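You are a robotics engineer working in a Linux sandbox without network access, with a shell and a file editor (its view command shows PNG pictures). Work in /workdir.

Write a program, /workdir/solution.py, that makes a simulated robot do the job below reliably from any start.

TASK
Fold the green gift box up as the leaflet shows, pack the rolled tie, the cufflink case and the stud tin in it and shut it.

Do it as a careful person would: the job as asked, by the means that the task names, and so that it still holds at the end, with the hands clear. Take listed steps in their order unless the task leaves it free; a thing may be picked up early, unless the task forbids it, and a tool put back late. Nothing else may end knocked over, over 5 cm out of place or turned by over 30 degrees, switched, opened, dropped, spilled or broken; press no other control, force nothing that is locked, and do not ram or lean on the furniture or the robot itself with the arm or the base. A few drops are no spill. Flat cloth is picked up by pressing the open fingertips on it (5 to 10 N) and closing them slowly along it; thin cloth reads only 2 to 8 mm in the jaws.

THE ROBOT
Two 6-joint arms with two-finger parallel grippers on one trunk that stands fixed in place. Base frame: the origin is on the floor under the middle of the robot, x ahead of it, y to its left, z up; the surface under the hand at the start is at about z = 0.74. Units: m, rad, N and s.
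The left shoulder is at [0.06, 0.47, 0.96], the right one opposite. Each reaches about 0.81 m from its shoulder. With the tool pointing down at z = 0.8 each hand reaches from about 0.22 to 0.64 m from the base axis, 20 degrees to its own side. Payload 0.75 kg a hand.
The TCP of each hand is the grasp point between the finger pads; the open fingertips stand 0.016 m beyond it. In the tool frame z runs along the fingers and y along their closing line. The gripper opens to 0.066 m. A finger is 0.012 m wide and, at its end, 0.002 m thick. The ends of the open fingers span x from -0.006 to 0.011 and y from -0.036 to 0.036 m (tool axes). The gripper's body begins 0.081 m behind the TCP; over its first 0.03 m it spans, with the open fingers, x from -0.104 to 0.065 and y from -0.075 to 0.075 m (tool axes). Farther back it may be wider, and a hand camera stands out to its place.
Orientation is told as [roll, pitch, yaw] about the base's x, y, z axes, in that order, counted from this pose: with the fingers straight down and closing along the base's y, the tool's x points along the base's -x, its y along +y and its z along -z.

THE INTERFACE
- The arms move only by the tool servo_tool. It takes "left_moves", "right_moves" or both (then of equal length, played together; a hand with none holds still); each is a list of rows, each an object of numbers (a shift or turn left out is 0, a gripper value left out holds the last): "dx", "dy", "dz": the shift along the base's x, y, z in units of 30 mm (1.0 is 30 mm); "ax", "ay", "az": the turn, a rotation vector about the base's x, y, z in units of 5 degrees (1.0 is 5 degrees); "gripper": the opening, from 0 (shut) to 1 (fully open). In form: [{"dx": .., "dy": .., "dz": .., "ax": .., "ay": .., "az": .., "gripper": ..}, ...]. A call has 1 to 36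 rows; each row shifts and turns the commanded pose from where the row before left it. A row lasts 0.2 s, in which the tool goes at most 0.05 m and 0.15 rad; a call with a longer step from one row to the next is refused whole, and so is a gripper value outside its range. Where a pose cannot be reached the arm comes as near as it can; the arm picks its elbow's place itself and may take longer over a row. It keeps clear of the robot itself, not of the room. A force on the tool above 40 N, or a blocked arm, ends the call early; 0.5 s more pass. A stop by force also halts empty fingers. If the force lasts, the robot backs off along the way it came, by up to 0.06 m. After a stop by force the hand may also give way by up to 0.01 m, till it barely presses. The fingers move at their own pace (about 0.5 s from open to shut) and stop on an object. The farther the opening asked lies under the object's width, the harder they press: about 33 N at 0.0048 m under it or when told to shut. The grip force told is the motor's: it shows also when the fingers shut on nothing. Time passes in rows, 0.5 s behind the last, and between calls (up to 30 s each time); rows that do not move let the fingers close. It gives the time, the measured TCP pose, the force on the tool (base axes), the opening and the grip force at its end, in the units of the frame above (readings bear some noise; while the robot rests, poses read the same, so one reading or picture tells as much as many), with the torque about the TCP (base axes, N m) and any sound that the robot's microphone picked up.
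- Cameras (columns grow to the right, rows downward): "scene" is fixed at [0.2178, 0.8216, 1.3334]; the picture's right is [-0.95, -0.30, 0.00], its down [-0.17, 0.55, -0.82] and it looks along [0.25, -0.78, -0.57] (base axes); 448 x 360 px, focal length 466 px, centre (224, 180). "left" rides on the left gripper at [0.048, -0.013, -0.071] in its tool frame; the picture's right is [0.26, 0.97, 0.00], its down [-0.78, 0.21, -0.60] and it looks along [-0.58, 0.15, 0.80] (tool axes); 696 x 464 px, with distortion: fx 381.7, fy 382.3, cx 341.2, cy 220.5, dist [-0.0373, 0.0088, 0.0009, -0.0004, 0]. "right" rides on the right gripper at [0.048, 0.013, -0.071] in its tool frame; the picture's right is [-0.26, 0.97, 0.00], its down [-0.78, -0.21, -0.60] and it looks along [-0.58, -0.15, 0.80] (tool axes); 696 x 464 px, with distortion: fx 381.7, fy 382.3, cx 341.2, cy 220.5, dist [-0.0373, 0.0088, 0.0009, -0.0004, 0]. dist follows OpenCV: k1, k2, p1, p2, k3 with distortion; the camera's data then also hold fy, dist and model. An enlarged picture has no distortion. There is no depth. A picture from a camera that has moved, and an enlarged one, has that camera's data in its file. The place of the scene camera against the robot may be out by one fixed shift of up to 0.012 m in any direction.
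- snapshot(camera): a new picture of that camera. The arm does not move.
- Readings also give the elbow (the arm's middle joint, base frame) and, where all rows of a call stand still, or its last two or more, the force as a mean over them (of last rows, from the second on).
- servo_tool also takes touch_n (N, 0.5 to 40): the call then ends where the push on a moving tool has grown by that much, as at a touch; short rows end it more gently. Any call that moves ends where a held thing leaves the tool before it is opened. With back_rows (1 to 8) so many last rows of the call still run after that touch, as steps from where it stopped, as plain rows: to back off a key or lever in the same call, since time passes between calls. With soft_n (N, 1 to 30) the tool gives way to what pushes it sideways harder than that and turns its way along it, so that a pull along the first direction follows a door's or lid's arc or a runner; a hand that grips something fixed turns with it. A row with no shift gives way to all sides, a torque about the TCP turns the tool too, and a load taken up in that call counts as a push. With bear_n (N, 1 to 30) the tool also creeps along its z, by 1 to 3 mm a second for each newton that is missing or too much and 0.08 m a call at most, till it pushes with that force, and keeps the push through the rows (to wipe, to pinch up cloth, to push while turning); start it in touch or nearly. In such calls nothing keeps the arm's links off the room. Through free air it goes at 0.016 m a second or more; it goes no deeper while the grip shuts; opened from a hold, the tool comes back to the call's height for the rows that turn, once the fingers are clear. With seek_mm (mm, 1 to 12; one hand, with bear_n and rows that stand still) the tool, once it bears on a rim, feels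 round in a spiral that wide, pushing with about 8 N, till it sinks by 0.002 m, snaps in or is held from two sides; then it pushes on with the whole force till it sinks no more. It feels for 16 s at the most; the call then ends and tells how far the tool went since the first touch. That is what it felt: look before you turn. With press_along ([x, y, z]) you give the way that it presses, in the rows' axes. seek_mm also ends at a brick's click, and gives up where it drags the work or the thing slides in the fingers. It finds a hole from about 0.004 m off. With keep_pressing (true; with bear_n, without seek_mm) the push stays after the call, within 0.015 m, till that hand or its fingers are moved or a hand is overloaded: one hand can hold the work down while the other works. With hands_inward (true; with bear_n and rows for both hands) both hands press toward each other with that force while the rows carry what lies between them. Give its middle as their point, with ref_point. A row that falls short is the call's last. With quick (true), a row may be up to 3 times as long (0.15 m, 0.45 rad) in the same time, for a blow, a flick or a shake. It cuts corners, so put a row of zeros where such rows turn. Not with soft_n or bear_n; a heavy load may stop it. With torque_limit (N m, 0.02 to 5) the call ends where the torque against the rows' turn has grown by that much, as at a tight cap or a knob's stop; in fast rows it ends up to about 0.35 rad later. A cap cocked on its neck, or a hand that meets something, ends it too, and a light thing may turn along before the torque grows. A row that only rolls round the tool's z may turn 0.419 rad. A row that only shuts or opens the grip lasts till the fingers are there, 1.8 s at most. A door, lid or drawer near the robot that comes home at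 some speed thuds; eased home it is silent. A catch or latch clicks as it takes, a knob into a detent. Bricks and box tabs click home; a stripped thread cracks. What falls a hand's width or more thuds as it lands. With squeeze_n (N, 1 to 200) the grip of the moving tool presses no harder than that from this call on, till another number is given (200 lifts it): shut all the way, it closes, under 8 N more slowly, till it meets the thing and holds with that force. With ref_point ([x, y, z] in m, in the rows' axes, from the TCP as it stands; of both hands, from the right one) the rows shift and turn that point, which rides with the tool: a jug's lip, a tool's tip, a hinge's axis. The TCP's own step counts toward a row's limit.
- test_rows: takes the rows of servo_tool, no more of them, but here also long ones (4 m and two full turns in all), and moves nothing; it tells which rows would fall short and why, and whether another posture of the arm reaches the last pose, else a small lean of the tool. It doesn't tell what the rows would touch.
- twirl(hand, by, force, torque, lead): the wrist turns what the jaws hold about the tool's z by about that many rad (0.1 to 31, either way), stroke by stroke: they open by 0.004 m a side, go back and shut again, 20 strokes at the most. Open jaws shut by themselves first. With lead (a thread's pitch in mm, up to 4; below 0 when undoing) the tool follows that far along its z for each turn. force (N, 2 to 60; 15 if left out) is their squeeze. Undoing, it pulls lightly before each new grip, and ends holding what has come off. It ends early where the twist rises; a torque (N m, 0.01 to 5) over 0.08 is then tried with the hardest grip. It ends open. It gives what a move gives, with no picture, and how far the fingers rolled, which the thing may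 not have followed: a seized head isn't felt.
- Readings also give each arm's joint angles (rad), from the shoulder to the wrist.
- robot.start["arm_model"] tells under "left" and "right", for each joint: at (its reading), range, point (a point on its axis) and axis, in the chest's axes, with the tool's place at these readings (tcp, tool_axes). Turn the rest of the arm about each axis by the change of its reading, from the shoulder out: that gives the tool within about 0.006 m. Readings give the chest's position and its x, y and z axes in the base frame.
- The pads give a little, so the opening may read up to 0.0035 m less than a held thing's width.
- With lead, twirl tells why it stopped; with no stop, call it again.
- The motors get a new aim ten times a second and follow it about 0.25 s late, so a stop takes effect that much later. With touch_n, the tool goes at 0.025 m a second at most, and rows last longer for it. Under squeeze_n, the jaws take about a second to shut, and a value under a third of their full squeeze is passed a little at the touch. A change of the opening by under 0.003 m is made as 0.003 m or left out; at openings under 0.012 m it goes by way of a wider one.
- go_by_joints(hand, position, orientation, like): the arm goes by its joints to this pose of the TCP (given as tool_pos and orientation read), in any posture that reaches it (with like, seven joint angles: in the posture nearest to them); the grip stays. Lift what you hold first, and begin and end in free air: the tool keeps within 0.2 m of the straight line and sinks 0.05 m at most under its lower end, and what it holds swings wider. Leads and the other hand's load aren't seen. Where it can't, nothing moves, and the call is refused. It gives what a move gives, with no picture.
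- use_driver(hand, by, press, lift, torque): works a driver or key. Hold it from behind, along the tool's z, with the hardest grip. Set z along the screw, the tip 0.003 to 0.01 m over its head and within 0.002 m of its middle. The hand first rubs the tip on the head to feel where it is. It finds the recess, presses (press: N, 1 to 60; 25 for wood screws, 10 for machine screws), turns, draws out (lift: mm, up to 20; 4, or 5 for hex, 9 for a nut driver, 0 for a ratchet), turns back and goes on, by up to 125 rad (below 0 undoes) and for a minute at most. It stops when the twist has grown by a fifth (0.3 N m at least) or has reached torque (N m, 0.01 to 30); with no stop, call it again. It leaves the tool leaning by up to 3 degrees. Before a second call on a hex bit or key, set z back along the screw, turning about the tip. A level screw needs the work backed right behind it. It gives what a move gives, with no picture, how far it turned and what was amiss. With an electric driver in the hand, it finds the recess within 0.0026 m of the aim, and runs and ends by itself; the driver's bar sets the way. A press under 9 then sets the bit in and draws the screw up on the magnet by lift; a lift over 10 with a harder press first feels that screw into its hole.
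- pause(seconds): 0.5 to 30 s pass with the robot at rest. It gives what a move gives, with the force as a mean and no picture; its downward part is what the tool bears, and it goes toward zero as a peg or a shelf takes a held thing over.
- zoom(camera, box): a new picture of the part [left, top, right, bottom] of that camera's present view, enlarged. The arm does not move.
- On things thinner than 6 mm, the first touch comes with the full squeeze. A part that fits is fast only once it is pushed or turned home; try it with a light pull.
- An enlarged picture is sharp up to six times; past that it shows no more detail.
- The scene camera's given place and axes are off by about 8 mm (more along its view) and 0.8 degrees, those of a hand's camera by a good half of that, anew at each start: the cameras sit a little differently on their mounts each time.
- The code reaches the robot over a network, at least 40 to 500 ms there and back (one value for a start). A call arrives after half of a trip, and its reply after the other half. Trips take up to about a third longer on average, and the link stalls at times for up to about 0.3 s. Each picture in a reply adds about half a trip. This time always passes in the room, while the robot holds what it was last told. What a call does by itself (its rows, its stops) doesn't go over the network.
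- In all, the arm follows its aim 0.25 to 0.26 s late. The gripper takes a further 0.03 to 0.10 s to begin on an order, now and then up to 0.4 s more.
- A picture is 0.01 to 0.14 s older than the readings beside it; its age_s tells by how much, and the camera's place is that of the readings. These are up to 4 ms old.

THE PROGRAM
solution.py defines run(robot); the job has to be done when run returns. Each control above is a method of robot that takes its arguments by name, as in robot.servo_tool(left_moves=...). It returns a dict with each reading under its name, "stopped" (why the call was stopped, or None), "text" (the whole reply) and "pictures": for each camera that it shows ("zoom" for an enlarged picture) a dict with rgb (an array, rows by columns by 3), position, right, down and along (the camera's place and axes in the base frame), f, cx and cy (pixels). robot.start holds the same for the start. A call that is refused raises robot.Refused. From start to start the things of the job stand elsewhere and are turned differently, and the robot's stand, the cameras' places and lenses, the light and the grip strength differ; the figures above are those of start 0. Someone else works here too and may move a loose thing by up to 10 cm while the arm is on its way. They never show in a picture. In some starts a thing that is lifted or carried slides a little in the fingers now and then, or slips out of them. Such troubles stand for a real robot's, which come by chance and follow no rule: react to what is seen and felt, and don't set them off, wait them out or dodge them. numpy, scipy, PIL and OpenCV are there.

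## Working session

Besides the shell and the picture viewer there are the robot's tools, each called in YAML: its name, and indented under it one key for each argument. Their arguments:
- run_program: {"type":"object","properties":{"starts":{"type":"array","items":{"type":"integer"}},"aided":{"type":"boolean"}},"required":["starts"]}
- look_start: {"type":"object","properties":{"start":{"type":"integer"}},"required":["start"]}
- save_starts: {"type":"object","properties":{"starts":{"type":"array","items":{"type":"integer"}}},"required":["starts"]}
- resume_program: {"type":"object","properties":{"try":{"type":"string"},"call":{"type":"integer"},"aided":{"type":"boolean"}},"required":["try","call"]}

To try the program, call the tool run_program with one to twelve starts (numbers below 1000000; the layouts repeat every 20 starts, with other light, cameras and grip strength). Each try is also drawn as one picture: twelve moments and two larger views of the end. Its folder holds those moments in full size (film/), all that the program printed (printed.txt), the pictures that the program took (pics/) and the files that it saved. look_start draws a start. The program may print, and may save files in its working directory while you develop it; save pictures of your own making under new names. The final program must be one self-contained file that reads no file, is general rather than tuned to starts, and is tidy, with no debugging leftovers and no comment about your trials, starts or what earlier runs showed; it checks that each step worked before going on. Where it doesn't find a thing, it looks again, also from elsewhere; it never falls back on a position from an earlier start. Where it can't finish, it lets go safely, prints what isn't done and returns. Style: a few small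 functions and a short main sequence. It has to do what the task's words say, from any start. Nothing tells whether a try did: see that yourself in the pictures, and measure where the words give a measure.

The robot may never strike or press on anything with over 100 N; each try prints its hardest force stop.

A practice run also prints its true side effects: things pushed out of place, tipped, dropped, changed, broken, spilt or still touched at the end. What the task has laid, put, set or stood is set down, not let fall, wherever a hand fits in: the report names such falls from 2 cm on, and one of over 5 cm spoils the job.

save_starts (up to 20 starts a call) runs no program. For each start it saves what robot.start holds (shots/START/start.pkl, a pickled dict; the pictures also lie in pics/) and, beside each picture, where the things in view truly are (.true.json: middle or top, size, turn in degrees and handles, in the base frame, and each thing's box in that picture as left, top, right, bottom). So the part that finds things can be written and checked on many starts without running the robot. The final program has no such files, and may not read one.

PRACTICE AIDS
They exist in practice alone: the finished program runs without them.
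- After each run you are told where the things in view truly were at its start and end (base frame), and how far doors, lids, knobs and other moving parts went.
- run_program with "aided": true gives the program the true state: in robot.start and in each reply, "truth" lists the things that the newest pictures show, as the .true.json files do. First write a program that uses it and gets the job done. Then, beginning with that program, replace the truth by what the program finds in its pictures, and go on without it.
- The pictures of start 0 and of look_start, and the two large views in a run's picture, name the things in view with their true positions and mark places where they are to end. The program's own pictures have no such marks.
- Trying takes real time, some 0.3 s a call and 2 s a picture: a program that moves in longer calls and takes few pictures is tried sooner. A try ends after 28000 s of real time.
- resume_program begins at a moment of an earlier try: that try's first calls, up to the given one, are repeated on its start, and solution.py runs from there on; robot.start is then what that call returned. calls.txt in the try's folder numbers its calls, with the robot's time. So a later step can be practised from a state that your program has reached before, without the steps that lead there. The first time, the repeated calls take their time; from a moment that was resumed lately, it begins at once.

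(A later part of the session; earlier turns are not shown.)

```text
truly, parts that move: green gift box left side turns from 90 (shut) to 0 (open) degrees: 0 at the start, 0 to 159.9 on the way, 90.5 at the end; green gift box left back ear turns from 90 (shut) to 0 (open) degrees: 0 at the start, -72.6 to 172 on the way, 89.7 at the end; green gift box left front ear turns from 90 (shut) to 0 (open) degrees: -0 at the start, -72.6 to 153.2 on the way, 89.6 at the end; green gift box back wall turns from 90 (shut) to 0 (open) degrees: -0 at the start, -5.1 to 90.7 on the way, 87.5 at the end; green gift box front wall turns from 90 (shut) to 0 (open) degrees: -0 at the start, -1.6 to 90.4 on the way, 89.4 at the end; green gift box wall top turns from 90 (shut) to 0 (open) degrees: -0 at the start, -0.2 to 95 on the way, 84.7 at the end; green gift box left lid wing turns from 90 (shut) to 0 (open) degrees: 0 at the start, 0 to 172 on the way, 92.3 at the end; green gift box inner wall turns from 90 (shut) to 0 (open) degrees: 0 at the start, 0 to 109.6 on the way, 94.5 at the end

start 27: the program ran to its end; ended at 294 s after 155 calls; force stops 0; side effects: none; picture: runs/073_start27/film.png
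truly, at the start (base frame, m): green gift box middle [0.313, 0.131, 0.741], turned 23.0 degrees; green gift box inside top [0.312, 0.133, 0.743], turned 23.0 degrees; cufflink case middle [0.369, -0.103, 0.753], turned -70.0 degrees; stud tin middle [0.291, -0.112, 0.751], turned -68.0 degrees; green gift box inner wall middle [0.376, -0.016, 0.741], turned to 0.0 degrees (shut 90.0, open 0.0); green gift box wall top middle [0.366, 0.009, 0.741], turned to -0.0 degrees (shut 90.0, open 0.0); green gift box left front ear middle [0.249, -0.013, 0.741], turned to -0.0 degrees (shut 90.0, open 0.0); green gift box front wall middle [0.355, 0.034, 0.741], turned to -0.0 degrees (shut 90.0, open 0.0); green gift box right side middle [0.419, 0.177, 0.741], turned to 0.0 degrees (shut 90.0, open 0.0); green gift box back wall middle [0.271, 0.228, 0.741], turned to -0.0 degrees (shut 90.0, open 0.0); green gift box left side middle [0.207, 0.085, 0.741], turned to 0.0 degrees (shut 90.0, open 0.0); green gift box right front ear middle [0.461, 0.079, 0.741], turned to -0.0 degrees (shut 90.0, open 0.0); green gift box right back ear middle [0.377, 0.274, 0.741], turned to 0.0 degrees (shut 90.0, open 0.0); green gift box left back ear middle [0.165, 0.182, 0.741], turned to 0.0 degrees (shut 90.0, open 0.0); box leaflet middle [0.632, 0.147, 0.873], turned -97.0 degrees; green gift box lid middle [0.231, 0.321, 0.741], turned to 0.0 degrees (shut 90.0, open 0.0)
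truly, at the end (base frame, m): green gift box middle [0.313, 0.131, 0.741], turned 23.0 degrees; rolled tie middle [0.208, -0.159, 0.757], turned -130.0 degrees; green gift box inside top [0.312, 0.133, 0.743], turned 23.0 degrees; cufflink case middle [0.545, -0.29, 0.753], turned 169.0 degrees; stud tin middle [0.43, -0.29, 0.751], turned -126.0 degrees; green gift box right lid wing middle [0.327, 0.365, 0.741], turned to 0.0 degrees (shut 90.0, open 0.0); green gift box left front ear middle [0.249, -0.013, 0.741], turned to -0.0 degrees (shut 90.0, open 0.0); green gift box right back ear middle [0.377, 0.274, 0.741], turned to 0.0 degrees (shut 90.0, open 0.0); green gift box inner wall middle [0.376, -0.016, 0.741], turned to 0.0 degrees (shut 90.0, open 0.0); green gift box wall top middle [0.366, 0.009, 0.741], turned to -0.0 degrees (shut 90.0, open 0.0); green gift box front wall middle [0.355, 0.034, 0.741], turned to -0.0 degrees (shut 90.0, open 0.0); green gift box lid middle [0.231, 0.321, 0.741], turned to 0.0 degrees (shut 90.0, open 0.0); green gift box back wall middle [0.271, 0.228, 0.741], turned to -0.0 degrees (shut 90.0, open 0.0); green gift box left side middle [0.207, 0.085, 0.741], turned to 0.0 degrees (shut 90.0, open 0.0); green gift box right side middle [0.419, 0.177, 0.741], turned to 0.0 degrees (shut 90.0, open 0.0); green gift box lid flap middle [0.193, 0.409, 0.741], turned to 0.0 degrees (shut 90.0, open 0.0)
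truly, parts that move: green gift box inner wall turns from 90 (shut) to 0 (open) degrees: 0 at the start, 0 to 0 on the way, 0 at the end; green gift box wall top turns from 90 (shut) to 0 (open) degrees: -0 at the start, -0 to -0 on the way, -0 at the end; green gift box left front ear turns from 90 (shut) to 0 (open) degrees: -0 at the start, -0 to -0 on the way, -0 at the end; green gift box front wall turns from 90 (shut) to 0 (open) degrees: -0 at the start, -0 to -0 on the way, -0 at the end; green gift box right side turns from 90 (shut) to 0 (open) degrees: 0 at the start, 0 to 0 on the way, 0 at the end; green gift box back wall turns from 90 (shut) to 0 (open) degrees: -0 at the start, -0 to -0 on the way, -0 at the end; green gift box left side turns from 90 (shut) to 0 (open) degrees: 0 at the start, 0 to 0 on the way, 0 at the end; green gift box right front ear turns from 90 (shut) to 0 (open) degrees: -0 at the start, -0 to -0 on the way, -0 at the end

start 28: the program ran to its end; ended at 2026 s after 891 calls; force stops 0; side effects: none; picture: runs/073_start28/film.png
truly, at the start (base frame, m): green gift box middle [0.263, 0.197, 0.741], turned -16.0 degrees; rolled tie middle [0.433, -0.012, 0.757], turned 163.0 degrees; green gift box inside top [0.264, 0.199, 0.743], turned -16.0 degrees; cufflink case middle [0.282, -0.244, 0.753], turned 85.0 degrees; stud tin middle [0.274, -0.05, 0.751], turned -7.0 degrees; green gift box right side middle [0.374, 0.164, 0.741], turned to 0.0 degrees (shut 90.0, open 0.0); green gift box right front ear middle [0.344, 0.061, 0.741], turned to -0.0 degrees (shut 90.0, open 0.0); green gift box right back ear middle [0.404, 0.265, 0.741], turned to 0.0 degrees (shut 90.0, open 0.0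); green gift box back wall middle [0.293, 0.299, 0.741], turned to -0.0 degrees (shut 90.0, open 0.0); green gift box inner wall middle [0.218, 0.044, 0.741], turned to 0.0 degrees (shut 90.0, open 0.0); green gift box wall top middle [0.226, 0.069, 0.741], turned to -0.0 degrees (shut 90.0, open 0.0); green gift box front wall middle [0.233, 0.096, 0.741], turned to -0.0 degrees (shut 90.0, open 0.0); green gift box right lid wing middle [0.424, 0.368, 0.741], turned to 0.0 degrees (shut 90.0, open 0.0); green gift box lid middle [0.322, 0.395, 0.741], turned to 0.0 degrees (shut 90.0, open 0.0); green gift box left side middle [0.152, 0.23, 0.741], turned to 0.0 degrees (shut 90.0, open 0.0); green gift box left back ear middle [0.182, 0.331, 0.741], turned to 0.0 degrees (shut 90.0, open 0.0)
truly, at the end (base frame, m): green gift box middle [0.348, -0.026, 0.741], turned 0.0 degrees; green gift box inside top [0.348, -0.025, 0.743], turned 0.0 degrees; green gift box wall top middle [0.348, -0.105, 0.79], turned to 79.3 degrees (shut 90.0, open 0.0); green gift box inner wall middle [0.348, -0.101, 0.767], turned to 99.7 degrees (shut 90.0, open 0.0); green gift box front wall middle [0.348, -0.108, 0.766], turned to 89.5 degrees (shut 90.0, open 0.0); green gift box lid middle [0.348, -0.019, 0.786], turned to 94.7 degrees (shut 90.0, open 0.0); green gift box lid flap middle [0.348, -0.097, 0.764], turned to 85.0 degrees (shut 90.0, open 0.0); green gift box left lid wing middle [0.262, -0.021, 0.768], turned to 93.0 degrees (shut 90.0, open 0.0); green gift box left side middle [0.257, -0.026, 0.766], turned to 89.8 degrees (shut 90.0, open 0.0); green gift box left back ear middle [0.284, 0.052, 0.766], turned to 89.4 degrees (shut 90.0, open 0.0); green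 gift box right lid wing middle [0.435, -0.022, 0.768], turned to 91.2 degrees (shut 90.0, open 0.0); green gift box right side middle [0.439, -0.027, 0.766], turned to 91.4 degrees (shut 90.0, open 0.0); green gift box back wall middle [0.349, 0.056, 0.766], turned to 87.5 degrees (shut 90.0, open 0.0); box leaflet middle [0.673, 0.248, 0.873], turned -82.0 degrees
truly, parts that move: green gift box right side turns from 90 (shut) to 0 (open) degrees: 0 at the start, 0 to 149.1 on the way, 91.4 at the end; green gift box right front ear turns from 90 (shut) to 0 (open) degrees: -0 at the start, -34.3 to 151.2 on the way, 89.6 at the end; green gift box right back ear turns from 90 (shut) to 0 (open) degrees: 0 at the start, -34.3 to 172 on the way, 89.7 at the end; green gift box back wall turns from 90 (shut) to 0 (open) degrees: -0 at the start, -1.4 to 90.7 on the way, 87.5 at the end; green gift box inner wall turns from 90 (shut) to 0 (open) degrees: 0 at the start, -1.4 to 109.4 on the way, 99.7 at the end; green gift box wall top turns from 90 (shut) to 0 (open) degrees: -0 at the start, -0.2 to 93.8 on the way, 79.3 at the end; green gift box front wall turns from 90 (shut) to 0 (open) degrees: -0 at the start, -0.7 to 90.3 on the way, 89.5 at the end; green gift box right lid wing turns from 90 (shut) to 0 (open) degrees: 0 at the start, 0 to 172 on the way, 91.2 at the end

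start 29: the program ran to its end; ended at 1922 s after 916 calls; force stops 1, the hardest at 40 N; side effects: none; picture: runs/073_start29/film.png
truly, at the start (base frame, m): green gift box middle [0.46, 0.109, 0.741], turned -7.0 degrees; rolled tie middle [0.639, -0.176, 0.757], turned 177.0 degrees; green gift box inside top [0.46, 0.111, 0.743], turned -7.0 degrees; cufflink case middle [0.596, -0.091, 0.753], turned -97.0 degrees; stud tin middle [0.397, -0.125, 0.751], turned -120.0 degrees; green gift box left side middle [0.345, 0.123, 0.741], turned to 0.0 degrees (shut 90.0, open 0.0); green gift box left front ear middle [0.332, 0.016, 0.741], turned to -0.0 degrees (shut 90.0, open 0.0); green gift box left back ear middle [0.358, 0.227, 0.741], turned to 0.0 degrees (shut 90.0, open 0.0); green gift box front wall middle [0.447, 0.004, 0.741], turned to -0.0 degrees (shut 90.0, open 0.0); green gift box back wall middle [0.472, 0.214, 0.741], turned to -0.0 degrees (shut 90.0, open 0.0); green gift box wall top middle [0.444, -0.023, 0.741], turned to -0.0 degrees (shut 90.0, open 0.0); green gift box inner wall middle [0.441, -0.05, 0.741], turned to 0.0 degrees (shut 90.0, open 0.0); green gift box left lid wing middle [0.38, 0.329, 0.741], turned to 0.0 degrees (shut 90.0, open 0.0); green gift box right side middle [0.575, 0.095, 0.741], turned to 0.0 degrees (shut 90.0, open 0.0); green gift box lid middle [0.484, 0.314, 0.741], turned to 0.0 degrees (shut 90.0, open 0.0); green gift box right front ear middle [0.562, -0.012, 0.741], turned to -0.0 degrees (shut 90.0, open 0.0)
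truly, at the end (base frame, m): green gift box middle [0.345, -0.024, 0.741], turned -1.0 degrees; green gift box inside top [0.345, -0.022, 0.743], turned -1.0 degrees; green gift box wall top middle [0.344, -0.103, 0.79], turned to 86.6 degrees (shut 90.0, open 0.0); green gift box front wall middle [0.344, -0.106, 0.766], turned to 89.4 degrees (shut 90.0, open 0.0); green gift box inner wall middle [0.344, -0.099, 0.766], turned to 92.5 degrees (shut 90.0, open 0.0); green gift box lid flap middle [0.344, -0.094, 0.766], turned to 85.9 degrees (shut 90.0, open 0.0); green gift box lid middle [0.345, -0.017, 0.788], turned to 93.8 degrees (shut 90.0, open 0.0); green gift box left lid wing middle [0.259, -0.018, 0.769], turned to 90.7 degrees (shut 90.0, open 0.0); green gift box left side middle [0.254, -0.023, 0.766], turned to 90.6 degrees (shut 90.0, open 0.0); green gift box right lid wing middle [0.432, -0.021, 0.769], turned to 90.4 degrees (shut 90.0, open 0.0); green gift box left back ear middle [0.282, 0.055, 0.765], turned to 89.9 degrees (shut 90.0, open 0.0); green gift box right side middle [0.436, -0.025, 0.766], turned to 91.4 degrees (shut 90.0, open 0.0); green gift box back wall middle [0.346, 0.059, 0.766], turned to 87.5 degrees (shut 90.0, open 0.0); box leaflet middle [0.715, 0.285, 0.873], turned -92.0 degrees
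truly, parts that move: green gift box left side turns from 90 (shut) to 0 (open) degrees: 0 at the start, 0 to 151.3 on the way, 90.6 at the end; green gift box left front ear turns from 90 (shut) to 0 (open) degrees: -0 at the start, -46.5 to 155.6 on the way, 89.6 at the end; green gift box left back ear turns from 90 (shut) to 0 (open) degrees: 0 at the start, -46.5 to 172 on the way, 89.9 at the end; green gift box front wall turns from 90 (shut) to 0 (open) degrees: -0 at the start, -0.9 to 90.5 on the way, 89.4 at the end; green gift box back wall turns from 90 (shut) to 0 (open) degrees: -0 at the start, -2.6 to 90.7 on the way, 87.5 at the end; green gift box wall top turns from 90 (shut) to 0 (open) degrees: -0 at the start, -0.2 to 96.5 on the way, 86.6 at the end; green gift box inner wall turns from 90 (shut) to 0 (open) degrees: 0 at the start, 0 to 109.5 on the way, 92.5 at the end; green gift box left lid wing turns from 90 (shut) to 0 (open) degrees: 0 at the start, 0 to 172 on the way, 90.7 at the end

start 30: the program ran to its end; ended at 2018 s after 871 calls; force stops 0; side effects: none; picture: runs/073_start30/film.png
truly, at the start (base frame, m): green gift box middle [0.285, 0.053, 0.741], turned 15.0 degrees; rolled tie middle [0.419, -0.175, 0.757], turned 17.0 degrees; green gift box inside top [0.285, 0.054, 0.743], turned 15.0 degrees; cufflink case middle [0.298, -0.247, 0.753], turned -149.0 degrees; stud tin middle [0.474, -0.268, 0.751], turned -149.0 degrees; green gift box front wall middle [0.312, -0.049, 0.741], turned to -0.0 degrees (shut 90.0, open 0.0); green gift box wall top middle [0.32, -0.076, 0.741], turned to -0.0 degrees (shut 90.0, open 0.0); green gift box inner wall middle [0.327, -0.102, 0.741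], turned to 0.0 degrees (shut 90.0, open 0.0); green gift box left front ear middle [0.201, -0.081, 0.741], turned to -0.0 degrees (shut 90.0, open 0.0); green gift box right front ear middle [0.424, -0.021, 0.741], turned to -0.0 degrees (shut 90.0, open 0.0); green gift box right side middle [0.397, 0.083, 0.741], turned to 0.0 degrees (shut 90.0, open 0.0); green gift box back wall middle [0.258, 0.155, 0.741], turned to -0.0 degrees (shut 90.0, open 0.0); green gift box right back ear middle [0.369, 0.184, 0.741], turned to 0.0 degrees (shut 90.0, open 0.0); green gift box lid middle [0.231, 0.252, 0.741], turned to 0.0 degrees (shut 90.0, open 0.0); green gift box right lid wing middle [0.333, 0.282, 0.741], turned to 0.0 degrees (shut 90.0, open 0.0); box leaflet middle [0.662, 0.074, 0.873], turned -104.0 degrees
truly, at the end (base frame, m): green gift box middle [0.346, -0.032, 0.741], turned -1.0 degrees; green gift box inside top [0.346, -0.03, 0.743], turned -1.0 degrees; green gift box wall top middle [0.345, -0.11, 0.79], turned to 90.6 degrees (shut 90.0, open 0.0); green gift box front wall middle [0.345, -0.114, 0.766], turned to 89.4 degrees (shut 90.0, open 0.0); green gift box inner wall middle [0.345, -0.106, 0.766], turned to 88.6 degrees (shut 90.0, open 0.0); green gift box lid middle [0.346, -0.025, 0.786], turned to 94.9 degrees (shut 90.0, open 0.0); green gift box lid flap middle [0.345, -0.102, 0.763], turned to 84.8 degrees (shut 90.0, open 0.0); green gift box left lid wing middle [0.26, -0.026, 0.768], turned to 92.6 degrees (shut 90.0, open 0.0); green gift box left side middle [0.255, -0.03, 0.766], turned to 89.7 degrees (shut 90.0, open 0.0); green gift box left back ear middle [0.283, 0.048, 0.766], turned to 89.4 degrees (shut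 90.0, open 0.0); green gift box right lid wing middle [0.433, -0.028, 0.768], turned to 90.7 degrees (shut 90.0, open 0.0); green gift box right side middle [0.437, -0.033, 0.766], turned to 91.3 degrees (shut 90.0, open 0.0); green gift box back wall middle [0.348, 0.051, 0.766], turned to 87.5 degrees (shut 90.0, open 0.0)
truly, parts that move: green gift box front wall turns from 90 (shut) to 0 (open) degrees: -0 at the start, -0.4 to 90.5 on the way, 89.4 at the end; green gift box wall top turns from 90 (shut) to 0 (open) degrees: -0 at the start, -0.3 to 97.8 on the way, 90.6 at the end; green gift box inner wall turns from 90 (shut) to 0 (open) degrees: 0 at the start, 0 to 108.9 on the way, 88.6 at the end; green gift box left front ear turns from 90 (shut) to 0 (open) degrees: -0 at the start, -76.2 to 151.9 on the way, 89.6 at the end; green gift box right front ear turns from 90 (shut) to 0 (open) degrees: -0 at the start, -29.2 to 152.1 on the way, 89.6 at the end; green gift box right side turns from 90 (shut) to 0 (open) degrees: 0 at the start, 0 to 147.5 on the way, 91.3 at the end; green gift box back wall turns from 90 (shut) to 0 (open) degrees: -0 at the start, -3 to 90.7 on the way, 87.5 at the end; green gift box right back ear turns from 90 (shut) to 0 (open) degrees: 0 at the start, -29.2 to 172 on the way, 89.9 at the end

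start 33: the program ran to its end; ended at 1972 s after 860 calls; force stops 0; side effects: none; picture: runs/073_start33/film.png
truly, at the start (base frame, m): green gift box middle [0.366, 0.203, 0.741], turned -5.0 degrees; rolled tie middle [0.296, -0.08, 0.757], turned 169.0 degrees; green gift box inside top [0.367, 0.205, 0.743], turned -5.0 degrees; cufflink case middle [0.533, -0.142, 0.753], turned -122.0 degrees; stud tin middle [0.428, -0.066, 0.751], turned -105.0 degrees; green gift box back wall middle [0.376, 0.309, 0.741], turned to -0.0 degrees (shut 90.0, open 0.0); green gift box left side middle [0.251, 0.214, 0.741], turned to 0.0 degrees (shut 90.0, open 0.0); green gift box left back ear middle [0.261, 0.319, 0.741], turned to 0.0 degrees (shut 90.0, open 0.0); green gift box inner wall middle [0.352, 0.044, 0.741], turned to 0.0 degrees (shut 90.0, open 0.0); green gift box front wall middle [0.357, 0.098, 0.741], turned to -0.0 degrees (shut 90.0, open 0.0); green gift box right side middle [0.482, 0.193, 0.741], turned to 0.0 degrees (shut 90.0, open 0.0); green gift box wall top middle [0.354, 0.071, 0.741], turned to -0.0 degrees (shut 90.0, open 0.0); green gift box left front ear middle [0.242, 0.107, 0.741], turned to -0.0 degrees (shut 90.0, open 0.0); green gift box right back ear middle [0.491, 0.298, 0.741], turned to 0.0 degrees (shut 90.0, open 0.0); green gift box lid middle [0.385, 0.409, 0.741], turned to 0.0 degrees (shut 90.0, open 0.0); green gift box left lid wing middle [0.28, 0.422, 0.741], turned to 0.0 degrees (shut 90.0, open 0.0)
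truly, at the end (base frame, m): green gift box middle [0.34, -0.022, 0.741], turned 0.0 degrees; green gift box wall top middle [0.34, -0.1, 0.79], turned to 89.8 degrees (shut 90.0, open 0.0); green gift box lid flap middle [0.34, -0.092, 0.768], turned to 86.3 degrees (shut 90.0, open 0.0); green gift box front wall middle [0.34, -0.104, 0.766], turned to 89.4 degrees (shut 90.0, open 0.0); green gift box lid middle [0.34, -0.015, 0.788], turned to 93.3 degrees (shut 90.0, open 0.0); green gift box inner wall middle [0.34, -0.097, 0.766], turned to 89.4 degrees (shut 90.0, open 0.0); green gift box left lid wing middle [0.253, -0.018, 0.77], turned to 90.7 degrees (shut 90.0, open 0.0); green gift box left side middle [0.248, -0.022, 0.766], turned to 89.3 degrees (shut 90.0, open 0.0); green gift box right lid wing middle [0.427, -0.017, 0.77], turned to 90.9 degrees (shut 90.0, open 0.0); green gift box left back ear middle [0.275, 0.056, 0.766], turned to 89.4 degrees (shut 90.0, open 0.0); green gift box right side middle [0.431, -0.021, 0.766], turned to 91.4 degrees (shut 90.0, open 0.0); green gift box back wall middle [0.34, 0.061, 0.766], turned to 87.4 degrees (shut 90.0, open 0.0)
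truly, parts that move: green gift box back wall turns from 90 (shut) to 0 (open) degrees: -0 at the start, -1.6 to 90.7 on the way, 87.4 at the end; green gift box left side turns from 90 (shut) to 0 (open) degrees: 0 at the start, 0 to 159.6 on the way, 89.3 at the end; green gift box left back ear turns from 90 (shut) to 0 (open) degrees: 0 at the start, -70.1 to 172 on the way, 89.4 at the end; green gift box inner wall turns from 90 (shut) to 0 (open) degrees: 0 at the start, 0 to 109.1 on the way, 89.4 at the end; green gift box front wall turns from 90 (shut) to 0 (open) degrees: -0 at the start, -0.4 to 90.5 on the way, 89.4 at the end; green gift box right side turns from 90 (shut) to 0 (open) degrees: 0 at the start, 0 to 149.3 on the way, 91.4 at the end; green gift box wall top turns from 90 (shut) to 0 (open) degrees: -0 at the start, -0.2 to 95.7 on the way, 89.8 at the end; green gift box left front ear turns from 90 (shut) to 0 (open) degrees: -0 at the start, -70.2 to 153.2 on the way, 89.6 at the end

start 34: the program ran to its end; ended at 1880 s after 900 calls; force stops 2, the hardest at 44 N; side effects: none; picture: runs/073_start34/film.png
truly, at the start (base frame, m): green gift box middle [0.406, 0.202, 0.741], turned 12.0 degrees; rolled tie middle [0.4, -0.277, 0.757], turned 110.0 degrees; green gift box inside top [0.405, 0.203, 0.743], turned 12.0 degrees; cufflink case middle [0.321, -0.09, 0.753], turned -158.0 degrees; stud tin middle [0.525, -0.029, 0.751], turned 73.0 degrees; green gift box left side middle [0.292, 0.178, 0.741], turned to 0.0 degrees (shut 90.0, open 0.0); green gift box back wall middle [0.384, 0.305, 0.741], turned to -0.0 degrees (shut 90.0, open 0.0); green gift box left back ear middle [0.271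, 0.281, 0.741], turned to 0.0 degrees (shut 90.0, open 0.0); green gift box front wall middle [0.427, 0.098, 0.741], turned to -0.0 degrees (shut 90.0, open 0.0); green gift box left front ear middle [0.314, 0.073, 0.741], turned to -0.0 degrees (shut 90.0, open 0.0); green gift box right side middle [0.519, 0.225, 0.741], turned to 0.0 degrees (shut 90.0, open 0.0); green gift box lid middle [0.364, 0.404, 0.741], turned to 0.0 degrees (shut 90.0, open 0.0); green gift box right back ear middle [0.497, 0.328, 0.741], turned to 0.0 degrees (shut 90.0, open 0.0); green gift box wall top middle [0.433, 0.071, 0.741], turned to -0.0 degrees (shut 90.0, open 0.0); green gift box left lid wing middle [0.26, 0.385, 0.741], turned to 0.0 degrees (shut 90.0, open 0.0); green gift box inner wall middle [0.438, 0.045, 0.741], turned to 0.0 degrees (shut 90.0, open 0.0)
truly, at the end (base frame, m): green gift box middle [0.343, -0.027, 0.741], turned -1.0 degrees; green gift box inside top [0.343, -0.025, 0.743], turned -1.0 degrees; green gift box wall top middle [0.341, -0.106, 0.79], turned to 85.9 degrees (shut 90.0, open 0.0); green gift box front wall middle [0.341, -0.109, 0.766], turned to 89.4 degrees (shut 90.0, open 0.0); green gift box inner wall middle [0.341, -0.102, 0.766], turned to 93.2 degrees (shut 90.0, open 0.0); green gift box lid middle [0.343, -0.02, 0.786], turned to 94.9 degrees (shut 90.0, open 0.0); green gift box lid flap middle [0.341, -0.097, 0.763], turned to 84.7 degrees (shut 90.0, open 0.0); green gift box left lid wing middle [0.256, -0.021, 0.768], turned to 90.2 degrees (shut 90.0, open 0.0); green gift box left side middle [0.251, -0.025, 0.766], turned to 90.0 degrees (shut 90.0, open 0.0); green gift box right lid wing middle [0.429,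 -0.024, 0.768], turned to 90.7 degrees (shut 90.0, open 0.0); green gift box left back ear middle [0.28, 0.053, 0.765], turned to 89.4 degrees (shut 90.0, open 0.0); green gift box right side middle [0.434, -0.029, 0.766], turned to 90.8 degrees (shut 90.0, open 0.0); green gift box back wall middle [0.344, 0.056, 0.766], turned to 87.5 degrees (shut 90.0, open 0.0); box leaflet middle [0.679, 0.191, 0.873], turned -88.0 degrees
truly, parts that move: green gift box left side turns from 90 (shut) to 0 (open) degrees: 0 at the start, 0 to 160.3 on the way, 90 at the end; green gift box back wall turns from 90 (shut) to 0 (open) degrees: -0 at the start, -3.1 to 90.7 on the way, 87.5 at the end; green gift box left back ear turns from 90 (shut) to 0 (open) degrees: 0 at the start, -73.3 to 172 on the way, 89.4 at the end; green gift box front wall turns from 90 (shut) to 0 (open) degrees: -0 at the start, -1.3 to 90.5 on the way, 89.4 at the end; green gift box left front ear turns from 90 (shut) to 0 (open) degrees: -0 at the start, -73.4 to 149.3 on the way, 89.6 at the end; green gift box right side turns from 90 (shut) to 0 (open) degrees: 0 at the start, 0 to 148.8 on the way, 90.8 at the end; green gift box lid turns from 90 (shut) to 0 (open) degrees: 0 at the start, -0.9 to 94.9 on the way, 94.9 at the end; green gift box right back ear turns from 90 (shut) to 0 (open) degrees: 0 at the start, -33.1 to 172 on the way, 89.5 at the end

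start 35: the program ran to its end; ended at 1806 s after 832 calls; force stops 0; side effects: none; picture: runs/073_start35/film.png
truly, at the start (base frame, m): green gift box middle [0.361, 0.115, 0.741], turned -4.0 degrees; rolled tie middle [0.286, -0.236, 0.757], turned -16.0 degrees; green gift box inside top [0.362, 0.117, 0.743], turned -4.0 degrees; cufflink case middle [0.444, -0.204, 0.753], turned 88.0 degrees; stud tin middle [0.591, -0.055, 0.751], turned 103.0 degrees; green gift box back wall middle [0.369, 0.221, 0.741], turned to -0.0 degrees (shut 90.0, open 0.0); green gift box left side middle [0.246, 0.124, 0.741], turned to 0.0 degrees (shut 90.0, open 0.0); green gift box left back ear middle [0.254, 0.229, 0.741], turned to 0.0 degrees (shut 90.0, open 0.0); green gift box front wall middle [0.354, 0.01, 0.741], turned to -0.0 degrees (shut 90.0, open 0.0); green gift box right side middle [0.477, 0.107, 0.741], turned to 0.0 degrees (shut 90.0, open 0.0); green gift box left front ear middle [0.239, 0.016, 0.741], turned to -0.0 degrees (shut 90.0, open 0.0); green gift box wall top middle [0.352, -0.017, 0.741], turned to -0.0 degrees (shut 90.0, open 0.0); green gift box right back ear middle [0.484, 0.212, 0.741], turned to 0.0 degrees (shut 90.0, open 0.0); green gift box inner wall middle [0.35, -0.044, 0.741], turned to 0.0 degrees (shut 90.0, open 0.0); green gift box lid middle [0.376, 0.321, 0.741], turned to 0.0 degrees (shut 90.0, open 0.0); green gift box left lid wing middle [0.271, 0.332, 0.741], turned to 0.0 degrees (shut 90.0, open 0.0)
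truly, at the end (base frame, m): green gift box middle [0.341, -0.038, 0.741], turned -2.0 degrees; green gift box inside top [0.341, -0.037, 0.743], turned -2.0 degrees; green gift box wall top middle [0.338, -0.117, 0.79], turned to 90.4 degrees (shut 90.0, open 0.0); green gift box front wall middle [0.338, -0.12, 0.766], turned to 89.4 degrees (shut 90.0, open 0.0); green gift box inner wall middle [0.338, -0.113, 0.766], turned to 88.8 degrees (shut 90.0, open 0.0); green gift box lid middle [0.341, -0.031, 0.786], turned to 94.9 degrees (shut 90.0, open 0.0); green gift box lid flap middle [0.339, -0.108, 0.763], turned to 84.7 degrees (shut 90.0, open 0.0); green gift box left lid wing middle [0.254, -0.031, 0.768], turned to 90.2 degrees (shut 90.0, open 0.0); green gift box left side middle [0.249, -0.036, 0.766], turned to 89.6 degrees (shut 90.0, open 0.0); green gift box left back ear middle [0.278, 0.042, 0.766], turned to 89.5 degrees (shut 90.0, open 0.0); green gift box right lid wing middle [0.427, -0.036, 0.768], turned to 91.1 degrees (shut 90.0, open 0.0); green gift box right side middle [0.432, -0.041, 0.766], turned to 91.1 degrees (shut 90.0, open 0.0); green gift box back wall middle [0.343, 0.044, 0.766], turned to 87.5 degrees (shut 90.0, open 0.0); box leaflet middle [0.697, 0.213, 0.873], turned -91.0 degrees
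truly, parts that move: green gift box back wall turns from 90 (shut) to 0 (open) degrees: -0 at the start, -3.4 to 90.7 on the way, 87.5 at the end; green gift box left side turns from 90 (shut) to 0 (open) degrees: 0 at the start, 0 to 160.8 on the way, 89.6 at the end; green gift box left back ear turns from 90 (shut) to 0 (open) degrees: 0 at the start, -75.9 to 172 on the way, 89.5 at the end; green gift box front wall turns from 90 (shut) to 0 (open) degrees: -0 at the start, -2.6 to 90.3 on the way, 89.4 at the end; green gift box right side turns from 90 (shut) to 0 (open) degrees: 0 at the start, 0 to 148.2 on the way, 91.1 at the end; green gift box left front ear turns from 90 (shut) to 0 (open) degrees: -0 at the start, -75.9 to 151.4 on the way, 89.6 at the end; green gift box wall top turns from 90 (shut) to 0 (open) degrees: -0 at the start, -0.3 to 94.7 on the way, 90.4 at the end; green gift box right back ear turns from 90 (shut) to 0 (open) degrees: 0 at the start, -30.8 to 172 on the way, 89.5 at the end

start 31: the program ran to its end; ended at 2181 s after 956 calls; force stops 0; side effects: none; picture: runs/073_start31/film.png
truly, at the start (base frame, m): green gift box middle [0.262, 0.065, 0.741], turned -1.0 degrees; rolled tie middle [0.438, -0.127, 0.757], turned 5.0 degrees; green gift box inside top [0.262, 0.067, 0.743], turned -1.0 degrees; cufflink case middle [0.336, -0.206, 0.753], turned -22.0 degrees; stud tin middle [0.425, -0.255, 0.751], turned 128.0 degrees; green gift box right side middle [0.377, 0.063, 0.741], turned to 0.0 degrees (shut 90.0, open 0.0); green gift box right front ear middle [0.375, -0.044, 0.741], turned to -0.0 degrees (shut 90.0, open 0.0); green gift box right back ear middle [0.379, 0.168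, 0.741], turned to 0.0 degrees (shut 90.0, open 0.0); green gift box front wall middle [0.26, -0.041, 0.741], turned to -0.0 degrees (shut 90.0, open 0.0); green gift box back wall middle [0.264, 0.171, 0.741], turned to -0.0 degrees (shut 90.0, open 0.0); green gift box wall top middle [0.259, -0.068, 0.741], turned to -0.0 degrees (shut 90.0, open 0.0); green gift box inner wall middle [0.259, -0.095, 0.741], turned to 0.0 degrees (shut 90.0, open 0.0); box leaflet middle [0.626, 0.1, 0.873], turned -102.0 degrees; green gift box right lid wing middle [0.371, 0.273, 0.741], turned to 0.0 degrees (shut 90.0, open 0.0); green gift box lid middle [0.265, 0.271, 0.741], turned to 0.0 degrees (shut 90.0, open 0.0); green gift box left lid wing middle [0.16, 0.276, 0.741], turned to 0.0 degrees (shut 90.0, open 0.0)
truly, at the end (base frame, m): green gift box middle [0.347, -0.024, 0.741], turned 1.0 degrees; green gift box inside top [0.347, -0.023, 0.743], turned 1.0 degrees; green gift box wall top middle [0.348, -0.103, 0.79], turned to 88.5 degrees (shut 90.0, open 0.0); green gift box front wall middle [0.348, -0.106, 0.766], turned to 89.4 degrees (shut 90.0, open 0.0); green gift box inner wall middle [0.348, -0.099, 0.766], turned to 90.6 degrees (shut 90.0, open 0.0); green gift box lid middle [0.347, -0.017, 0.786], turned to 94.9 degrees (shut 90.0, open 0.0); green gift box lid flap middle [0.348, -0.095, 0.763], turned to 84.8 degrees (shut 90.0, open 0.0); green gift box left lid wing middle [0.261, -0.021, 0.768], turned to 91.9 degrees (shut 90.0, open 0.0); green gift box left side middle [0.256, -0.025, 0.766], turned to 91.4 degrees (shut 90.0, open 0.0); green gift box right lid wing middle [0.434, -0.019, 0.768], turned to 90.6 degrees (shut 90.0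, open 0.0); green gift box right side middle [0.438, -0.023, 0.766], turned to 91.3 degrees (shut 90.0, open 0.0); green gift box back wall middle [0.346, 0.058, 0.766], turned to 87.6 degrees (shut 90.0, open 0.0); box leaflet middle [0.626, 0.1, 0.873], turned -102.0 degrees
truly, parts that move: green gift box right side turns from 90 (shut) to 0 (open) degrees: 0 at the start, 0 to 148 on the way, 91.3 at the end; green gift box right front ear turns from 90 (shut) to 0 (open) degrees: -0 at the start, -30 to 149.7 on the way, 89.6 at the end; green gift box right back ear turns from 90 (shut) to 0 (open) degrees: 0 at the start, -30 to 172 on the way, 90.3 at the end; green gift box front wall turns from 90 (shut) to 0 (open) degrees: -0 at the start, -2.1 to 90.6 on the way, 89.4 at the end; green gift box back wall turns from 90 (shut) to 0 (open) degrees: -0 at the start, -3.5 to 90.7 on the way, 87.6 at the end; green gift box wall top turns from 90 (shut) to 0 (open) degrees: -0 at the start, -0.2 to 94.2 on the way, 88.5 at the end; green gift box inner wall turns from 90 (shut) to 0 (open) degrees: 0 at the start, 0 to 109.2 on the way, 90.6 at the end; green gift box right lid wing turns from 90 (shut) to 0 (open) degrees: 0 at the start, 0 to 172 on the way, 90.6 at the end

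start 32: the program ran to its end; ended at 899 s after 411 calls; force stops 3, the hardest at 40 N; side effects: none; picture: runs/073_start32/film.png
truly, at the start (base frame, m): green gift box middle [0.432, 0.249, 0.741], turned -34.0 degrees; rolled tie middle [0.534, -0.144, 0.757], turned 32.0 degrees; green gift box inside top [0.433, 0.25, 0.743], turned -34.0 degrees; cufflink case middle [0.521, 0.031, 0.753], turned -154.0 degrees; stud tin middle [0.383, -0.005, 0.751], turned 47.0 degrees; green gift box left side middle [0.336, 0.314, 0.741], turned to 0.0 degrees (shut 90.0, open 0.0); green gift box left front ear middle [0.276, 0.225, 0.741], turned to -0.0 degrees (shut 90.0, open 0.0); green gift box front wall middle [0.373, 0.161, 0.741], turned to -0.0 degrees (shut 90.0, open 0.0); green gift box left back ear middle [0.396, 0.401, 0.741], turned to 0.0 degrees (shut 90.0, open 0.0); green gift box back wall middle [0.492, 0.336, 0.741], turned to -0.0 degrees (shut 90.0, open 0.0); green gift box wall top middle [0.358, 0.139, 0.741], turned to -0.0 degrees (shut 90.0, open 0.0); green gift box inner wall middle [0.343, 0.116, 0.741], turned to 0.0 degrees (shut 90.0, open 0.0); green gift box right side middle [0.528, 0.184, 0.741], turned to 0.0 degrees (shut 90.0, open 0.0); green gift box right front ear middle [0.468, 0.095, 0.741], turned to -0.0 degrees (shut 90.0, open 0.0); green gift box right back ear middle [0.587, 0.271, 0.741], turned to 0.0 degrees (shut 90.0, open 0.0); green gift box left lid wing middle [0.462, 0.481, 0.741], turned to 0.0 degrees (shut 90.0, open 0.0)
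truly, at the end (base frame, m): green gift box middle [0.345, -0.054, 0.742], turned 2.0 degrees; rolled tie middle [0.46, -0.291, 0.757], turned -4.0 degrees; green gift box inside top [0.345, -0.053, 0.743], turned 2.0 degrees; cufflink case middle [0.545, -0.292, 0.753], turned 176.0 degrees; stud tin middle [0.363, -0.293, 0.751], turned -13.0 degrees; green gift box left side middle [0.25, -0.057, 0.765], turned to 80.7 degrees (shut 90.0, open 0.0); green gift box left back ear middle [0.274, 0.028, 0.769], turned to 78.3 degrees (shut 90.0, open 0.0); green gift box front wall middle [0.348, -0.16, 0.742], turned to 0.2 degrees (shut 90.0, open 0.0); green gift box wall top middle [0.349, -0.187, 0.742], turned to -0.1 degrees (shut 90.0, open 0.0); green gift box inner wall middle [0.349, -0.214, 0.742], turned to 0.1 degrees (shut 90.0, open 0.0); green gift box left front ear middle [0.28, -0.14, 0.77], turned to 79.4 degrees (shut 90.0, open 0.0); green gift box right front ear middle [0.457, -0.155, 0.763], turned to -29.2 degrees (shut 90.0, open 0.0); green gift box back wall middle [0.342, 0.052, 0.742], turned to -0.0 degrees (shut 90.0, open 0.0); green gift box right side middle [0.44, -0.052, 0.765], turned to 81.2 degrees (shut 90.0, open 0.0); green gift box right back ear middle [0.451, 0.05, 0.763], turned to -29.2 degrees (shut 90.0, open 0.0); green gift box lid middle [0.34, 0.152, 0.741], turned to 0.0 degrees (shut 90.0, open 0.0)
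truly, parts that move: green gift box left side turns from 90 (shut) to 0 (open) degrees: 0 at the start, 0 to 147.9 on the way, 80.7 at the end; green gift box left front ear turns from 90 (shut) to 0 (open) degrees: -0 at the start, -34.3 to 154.3 on the way, 79.4 at the end; green gift box front wall turns from 90 (shut) to 0 (open) degrees: -0 at the start, -0.1 to 3.9 on the way, 0.2 at the end; green gift box left back ear turns from 90 (shut) to 0 (open) degrees: 0 at the start, -34.2 to 153.9 on the way, 78.3 at the end; green gift box back wall turns from 90 (shut) to 0 (open) degrees: -0 at the start, -0.3 to 9.4 on the way, -0 at the end; green gift box wall top turns from 90 (shut) to 0 (open) degrees: -0 at the start, -0.3 to -0 on the way, -0.1 at the end; green gift box inner wall turns from 90 (shut) to 0 (open) degrees: 0 at the start, 0 to 0.3 on the way, 0.1 at the end; green gift box right side turns from 90 (shut) to 0 (open) degrees: 0 at the start, 0 to 150.7 on the way, 81.2 at the end
```

```bash
cd /workdir; python3 dev/brief.py 073
```

```text
## start24 par:tie par:case par:tin 
  set the stud tin aside: the stud tin was not found
  d d d nick(s+=4)@183 sweep(s+=81)@217 d lever(s-=13)@252 sweep(s-=86)@286 turn d(be-=80)@321 turn(fe-=81)@342 turn d(be+=82)@376 turn(fe+=84)@396 lift(F=42 T=10 I=1)@426 break <437 right 2 the held thing left the tool>(F=25 T=39 I=1 s-=80 s+=78)@447 lock clickclick(F=90 T=80 I=99)@496 SEEN{fe+~76/90} s lever(w+=9)@529 s sweep(w+=97)@575 s lever(w-=12)@608 sweep(w-=93)@642 lever(fl=12)@663 sweep(fl=57)@691 press(be-=98)@714 press s(be+=98)@749 hoist(B=15 L=-1)@772 stand(B=30 L=0)@798 put:tie(B=30 L=0)@818 put:case(B=30 L=0)@841 put:tin 
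  pack the stud tin: the stud tin was not found
 (B=30 L=0)@875 put:tin 
  pack the stud tin: the stud tin was not found
 (B=30 L=0)@905 put:tin 
  pack the stud tin: the stud tin was not found
 (B=30 L=0)@935 put:tin 
  pack the stud tin: the stud tin was not found
 (B=30 L=0)@965 put:tin 
  pack the stud tin: the stud tin was not found
 (B=30 L=0)@995 
  The job is not finished: could not pack the stud tin
  
  END t=2428 calls 997 wall 2042 cpu 105 
## start25 par:tin par:tie par:case d nick(s+=2)@129 d sweep(s+=78)@177 d d lever(s-=13)@226 sweep(s-=83)@260 turn(be-=80)@281 turn(fe-=80)@302 turn d(be+=78)@336 turn(fe+=76)@356 lift(F=0 T=0 I=0)@386 lift(F=42 T=5 I=1)@416 break <427 right 3 the held thing left the tool>(F=20 T=40 I=3 s-=79 s+=73)@437 lock clickclick(F=89 T=91 I=88)@493 SEEN{fe+~76/90} s lever(w+=10)@526 sweep(w+=95)@560 s lever(w-=12)@593 sweep(w-=92)@627 lever(fl=12)@648 sweep(fl=55)@676 press(be-=94)@699 press s s(be+=95)@746 hoist(B=14 L=-1)@769 stand(B=29 L=0)@795 put:tie(B=29 L=0)@814 put:case(B=29 L=0)@837 put:tin(B=29 L=0)@860 close(B=87 L=93 fl=86)@902 
  END t=1867 calls 902 wall 1726 cpu 111 
## start26 par:case par:tin !!tie38@65 par:tie d nick(s+=4)@132 sweep(s+=82)@166 d d lever(s-=14)@215 sweep(s-=85)@249 SEEN{be-~-48/-36} turn(be-=81)@270 turn(fe-=80)@291 turn d(be+=81)@325 turn(fe+=77)@345 lift(F=40 T=11 I=1)@375 break(F=22 T=39 I=1 s-=80 s+=76)@396 lock clickclick(F=89 T=90 I=90)@452 s lever(w+=8)@485 s sweep(w+=96)@531 s lever(w-=13)@564 sweep(w-=93)@598 lever 
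  bend the flap panel: a pose is out of reach
  <609 right heard: thud>(fl=8)@618 lever(fl=13)@639 sweep(fl=56)@667 press(be-=96)@690 press s(be+=96)@725 hoist(B=14 L=-1)@748 stand(B=30 L=0)@774 put:tie(B=30 L=0)@793 put:case(B=30 L=0)@816 put:tin(B=30 L=0)@839 close(B=88 L=94 fl=86)@881 
  END t=2055 calls 881 wall 1894 cpu 110 
## start27 par:case par:tin par:tie 
  set the rolled tie aside: the fingers met something above the rolled tie
  par:tie 
  set the rolled tie aside: the fingers met something above the rolled tie
  par:tie 
  set the rolled tie aside: the fingers met something above the rolled tie
  par:tie 
  set the rolled tie aside: the fingers met something above the rolled tie
  par:tie 
  set the rolled tie aside: the fingers met something above the rolled tie
  
  The job is not finished: could not set the rolled tie aside
  
  END t=294 calls 155 wall 208 cpu 16 
## start28 par:tie par:tin par:case d d nick(s+=5)@143 d sweep(s+=82)@191 d lever(s-=12)@226 sweep(s-=84)@260 turn(be-=78)@281 turn(fe-=81)@302 turn d(be+=78)@336 turn(fe+=78)@356 lift(F=0 T=7 I=-1)@386 lift(F=41 T=10 I=1)@416 break <427 right 7 the held thing left the tool>(F=20 T=42 I=1 s-=79 s+=76)@437 lock clickclick(F=90 T=81 I=98)@493 SEEN{fe+~76/90} s lever(w+=8)@526 sweep(w+=96)@560 s lever(w-=12)@593 sweep(w-=94)@627 lever(fl=12)@648 sweep(fl=53)@676 press(be-=97)@699 press s(be+=96)@734 hoist(B=15 L=-1)@757 stand(B=30 L=0)@783 put:tie(B=30 L=0)@803 put:case(B=30 L=0)@826 put:tin(B=30 L=0)@849 close(B=88 L=95 fl=85)@891 
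  END t=2026 calls 891 wall 1847 cpu 111 
## start29 par:case par:tie par:tin d d d d d nick(s+=4)@185 d sweep(s+=78)@233 d lever(s-=13)@268 sweep <291 right 3  at 40 N >(s-=87)@301 turn d(be-=79)@336 turn(fe-=82)@357 turn d(be+=82)@391 turn(fe+=77)@411 lift(F=41 T=13 I=1)@441 break(F=24 T=38 I=1 s-=82 s+=73)@462 lock clickclick(F=89 T=90 I=89)@518 SEEN{fe+~75/90} s lever(w+=9)@551 sweep(w+=95)@585 s lever(w-=11)@618 sweep(w-=91)@652 lever(fl=12)@673 sweep(fl=54)@701 press(be-=95)@724 press s(be+=95)@759 hoist(B=15 L=-1)@782 stand(B=29 L=0)@808 put:tie(B=29 L=0)@827 put:case(B=29 L=0)@851 put:tin(B=29 L=0)@874 close(B=88 L=94 fl=86)@916 
  END t=1922 calls 916 wall 1785 cpu 112 
## start30 par:tie par:case d d d nick(s+=4)@140 d d sweep(s+=80)@202 d lever(s-=12)@237 sweep(s-=85)@271 turn(be-=78)@292 turn(fe-=78)@313 turn d(be+=77)@347 turn(fe+=81)@367 lift(F=40 T=14 I=1)@397 break(F=24 T=39 I=1 s-=79 s+=76)@418 lock clickclick(F=89 T=95 I=84)@474 SEEN{fe+~74/90} s lever(w+=9)@507 sweep(w+=96)@541 s lever(w-=11)@574 sweep(w-=93)@608 lever(fl=12)@629 sweep(fl=52)@657 press(be-=95)@680 press s(be+=96)@715 hoist(B=15 L=-1)@738 stand(B=30 L=0)@764 put:tie(B=30 L=0)@783 put:case(B=30 L=0)@806 put:tin(B=30 L=0)@829 close(B=88 L=95 fl=85)@871 
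  END t=2018 calls 871 wall 1837 cpu 106 
## start31 par:tie par:tin par:case d d nick(s+=0)@143 d sweep(s+=0)@191 nick(s+=4)@210 d sweep(s+=79)@258 d d lever(s-=12)@307 d sweep(s-=85)@355 turn(be-=82)@376 turn(fe-=79)@397 turn d(be+=76)@431 turn(fe+=77)@451 lift(F=43 T=1 I=1)@481 break(F=22 T=41 I=1 s-=79 s+=75)@502 lock clickclick(F=89 T=92 I=87)@558 s lever(w+=9)@591 sweep(w+=96)@625 s lever(w-=12)@658 sweep(w-=92)@692 lever(fl=12)@713 sweep(fl=52)@741 press(be-=97)@764 press s(be+=96)@799 hoist(B=15 L=0)@822 stand(B=30 L=0)@848 put:tie(B=29 L=0)@868 put:case(B=29 L=0)@891 put:tin(B=29 L=0)@914 close(B=88 L=95 fl=85)@956 
  END t=2181 calls 956 wall 1983 cpu 114 
## start32 par:case par:tie par:tin d d d d nick(s+=3)@171 d sweep(s+=82)@219 d d d lever(s-=11)@282 sweep <305 right 3  at 40 N >(s-=85)@315 SEEN{fe-~-28/-14} turn d SEEN{fe-~-29/-14}(be-=79)@350 SEEN{fe-~-27/-14} turn(fe-=80)@371 turn d <387 left 16  at 40 N >(be+=-29)@398 turn d <401 right 6  at 40 N > <404 left 9 the arm was blocked (hand on the other arm)> 
  turn the back ear+ in: stopped in row 9 (left hand): the arm was blocked (hand on the other arm); the commanded pose is now the me
  <407 left 8 the arm was blocked (hand on the other arm)> 
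  The job is not finished: stopped in row 8 (left hand): the arm was blocked (hand on the other arm); the commanded pose is now the 
  
  END t=898 calls 411 wall 748 cpu 53 
## start33 par:case par:tin par:tie d d nick(s+=3)@143 d sweep(s+=81)@191 d lever(s-=12)@226 sweep(s-=84)@260 turn(be-=80)@281 turn(fe-=82)@302 turn d(be+=77)@336 turn(fe+=77)@356 lift(F=41 T=11 I=1)@386 break(F=24 T=38 I=2 s-=80 s+=76)@407 lock clickclick(F=89 T=94 I=85)@463 SEEN{fe+~75/90} s lever(w+=9)@496 sweep(w+=96)@530 s lever(w-=10)@563 sweep(w-=91)@597 lever(fl=12)@618 sweep(fl=54)@646 press(be-=96)@669 press s(be+=96)@704 hoist(B=16 L=-1)@727 stand(B=30 L=0)@753 put:tie(B=30 L=0)@772 put:case(B=30 L=0)@795 put:tin(B=30 L=0)@818 close(B=87 L=93 fl=86)@860 SEEN{B~111/87 L~68/93} 
  END t=1971 calls 860 wall 1801 cpu 105 
## start34 par:tin par:case d d <96 left 3  at 44 N > d d nick(s+=5)@152 sweep(s+=80)@186 d lever(s-=13)@221 sweep(s-=83)@255 turn(be-=78)@276 turn(fe-=77)@297 turn d(be+=77)@331 turn(fe+=76)@351 lift <363 right 4  at 40 N >(F=0 T=0 I=0)@372 lift(F=41 T=8 I=1)@402 SEEN{T~-1/8} break(F=24 T=38 I=1 s-=77 s+=74)@423 lock clickclick(F=89 T=90 I=89)@479 SEEN{fe+~76/90} s lever(w+=9)@512 sweep(w+=94)@546 s s lever(w-=12)@591 sweep(w-=91)@625 lever(fl=12)@646 sweep(fl=55)@674 press(be-=95)@697 press s(be+=95)@732 hoist(B=15 L=-1)@755 stand(B=30 L=0)@781 s put:tie(B=29 L=0)@812 put:case(B=29 L=0)@835 put:tin(B=29 L=0)@858 close(B=88 L=95 fl=85)@900 
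  END t=1880 calls 900 wall 1730 cpu 113 
## start35 par:tin par:case par:tie d nick(s+=4)@129 sweep(s+=80)@163 d lever(s-=13)@198 sweep(s-=84)@232 turn(be-=77)@253 turn(fe-=77)@274 turn d(be+=81)@308 turn(fe+=80)@328 lift(F=41 T=8 I=1)@358 SEEN{T~-0/8} break <369 right 7 the held thing left the tool>(F=24 T=41 I=1 s-=77 s+=76)@379 lock clickclick(F=89 T=95 I=84)@435 SEEN{fe+~75/90} s lever(w+=10)@468 sweep(w+=96)@502 s lever(w-=11)@535 sweep(w-=91)@569 lever(fl=12)@590 sweep(fl=51)@618 press(be-=97)@641 press s(be+=96)@676 hoist(B=14 L=-1)@699 stand(B=29 L=0)@725 put:tie(B=29 L=0)@744 put:case(B=29 L=0)@767 put:tin(B=29 L=0)@790 close(B=88 L=95 fl=85)@832 
  END t=1805 calls 832 wall 1665 cpu 106 
```

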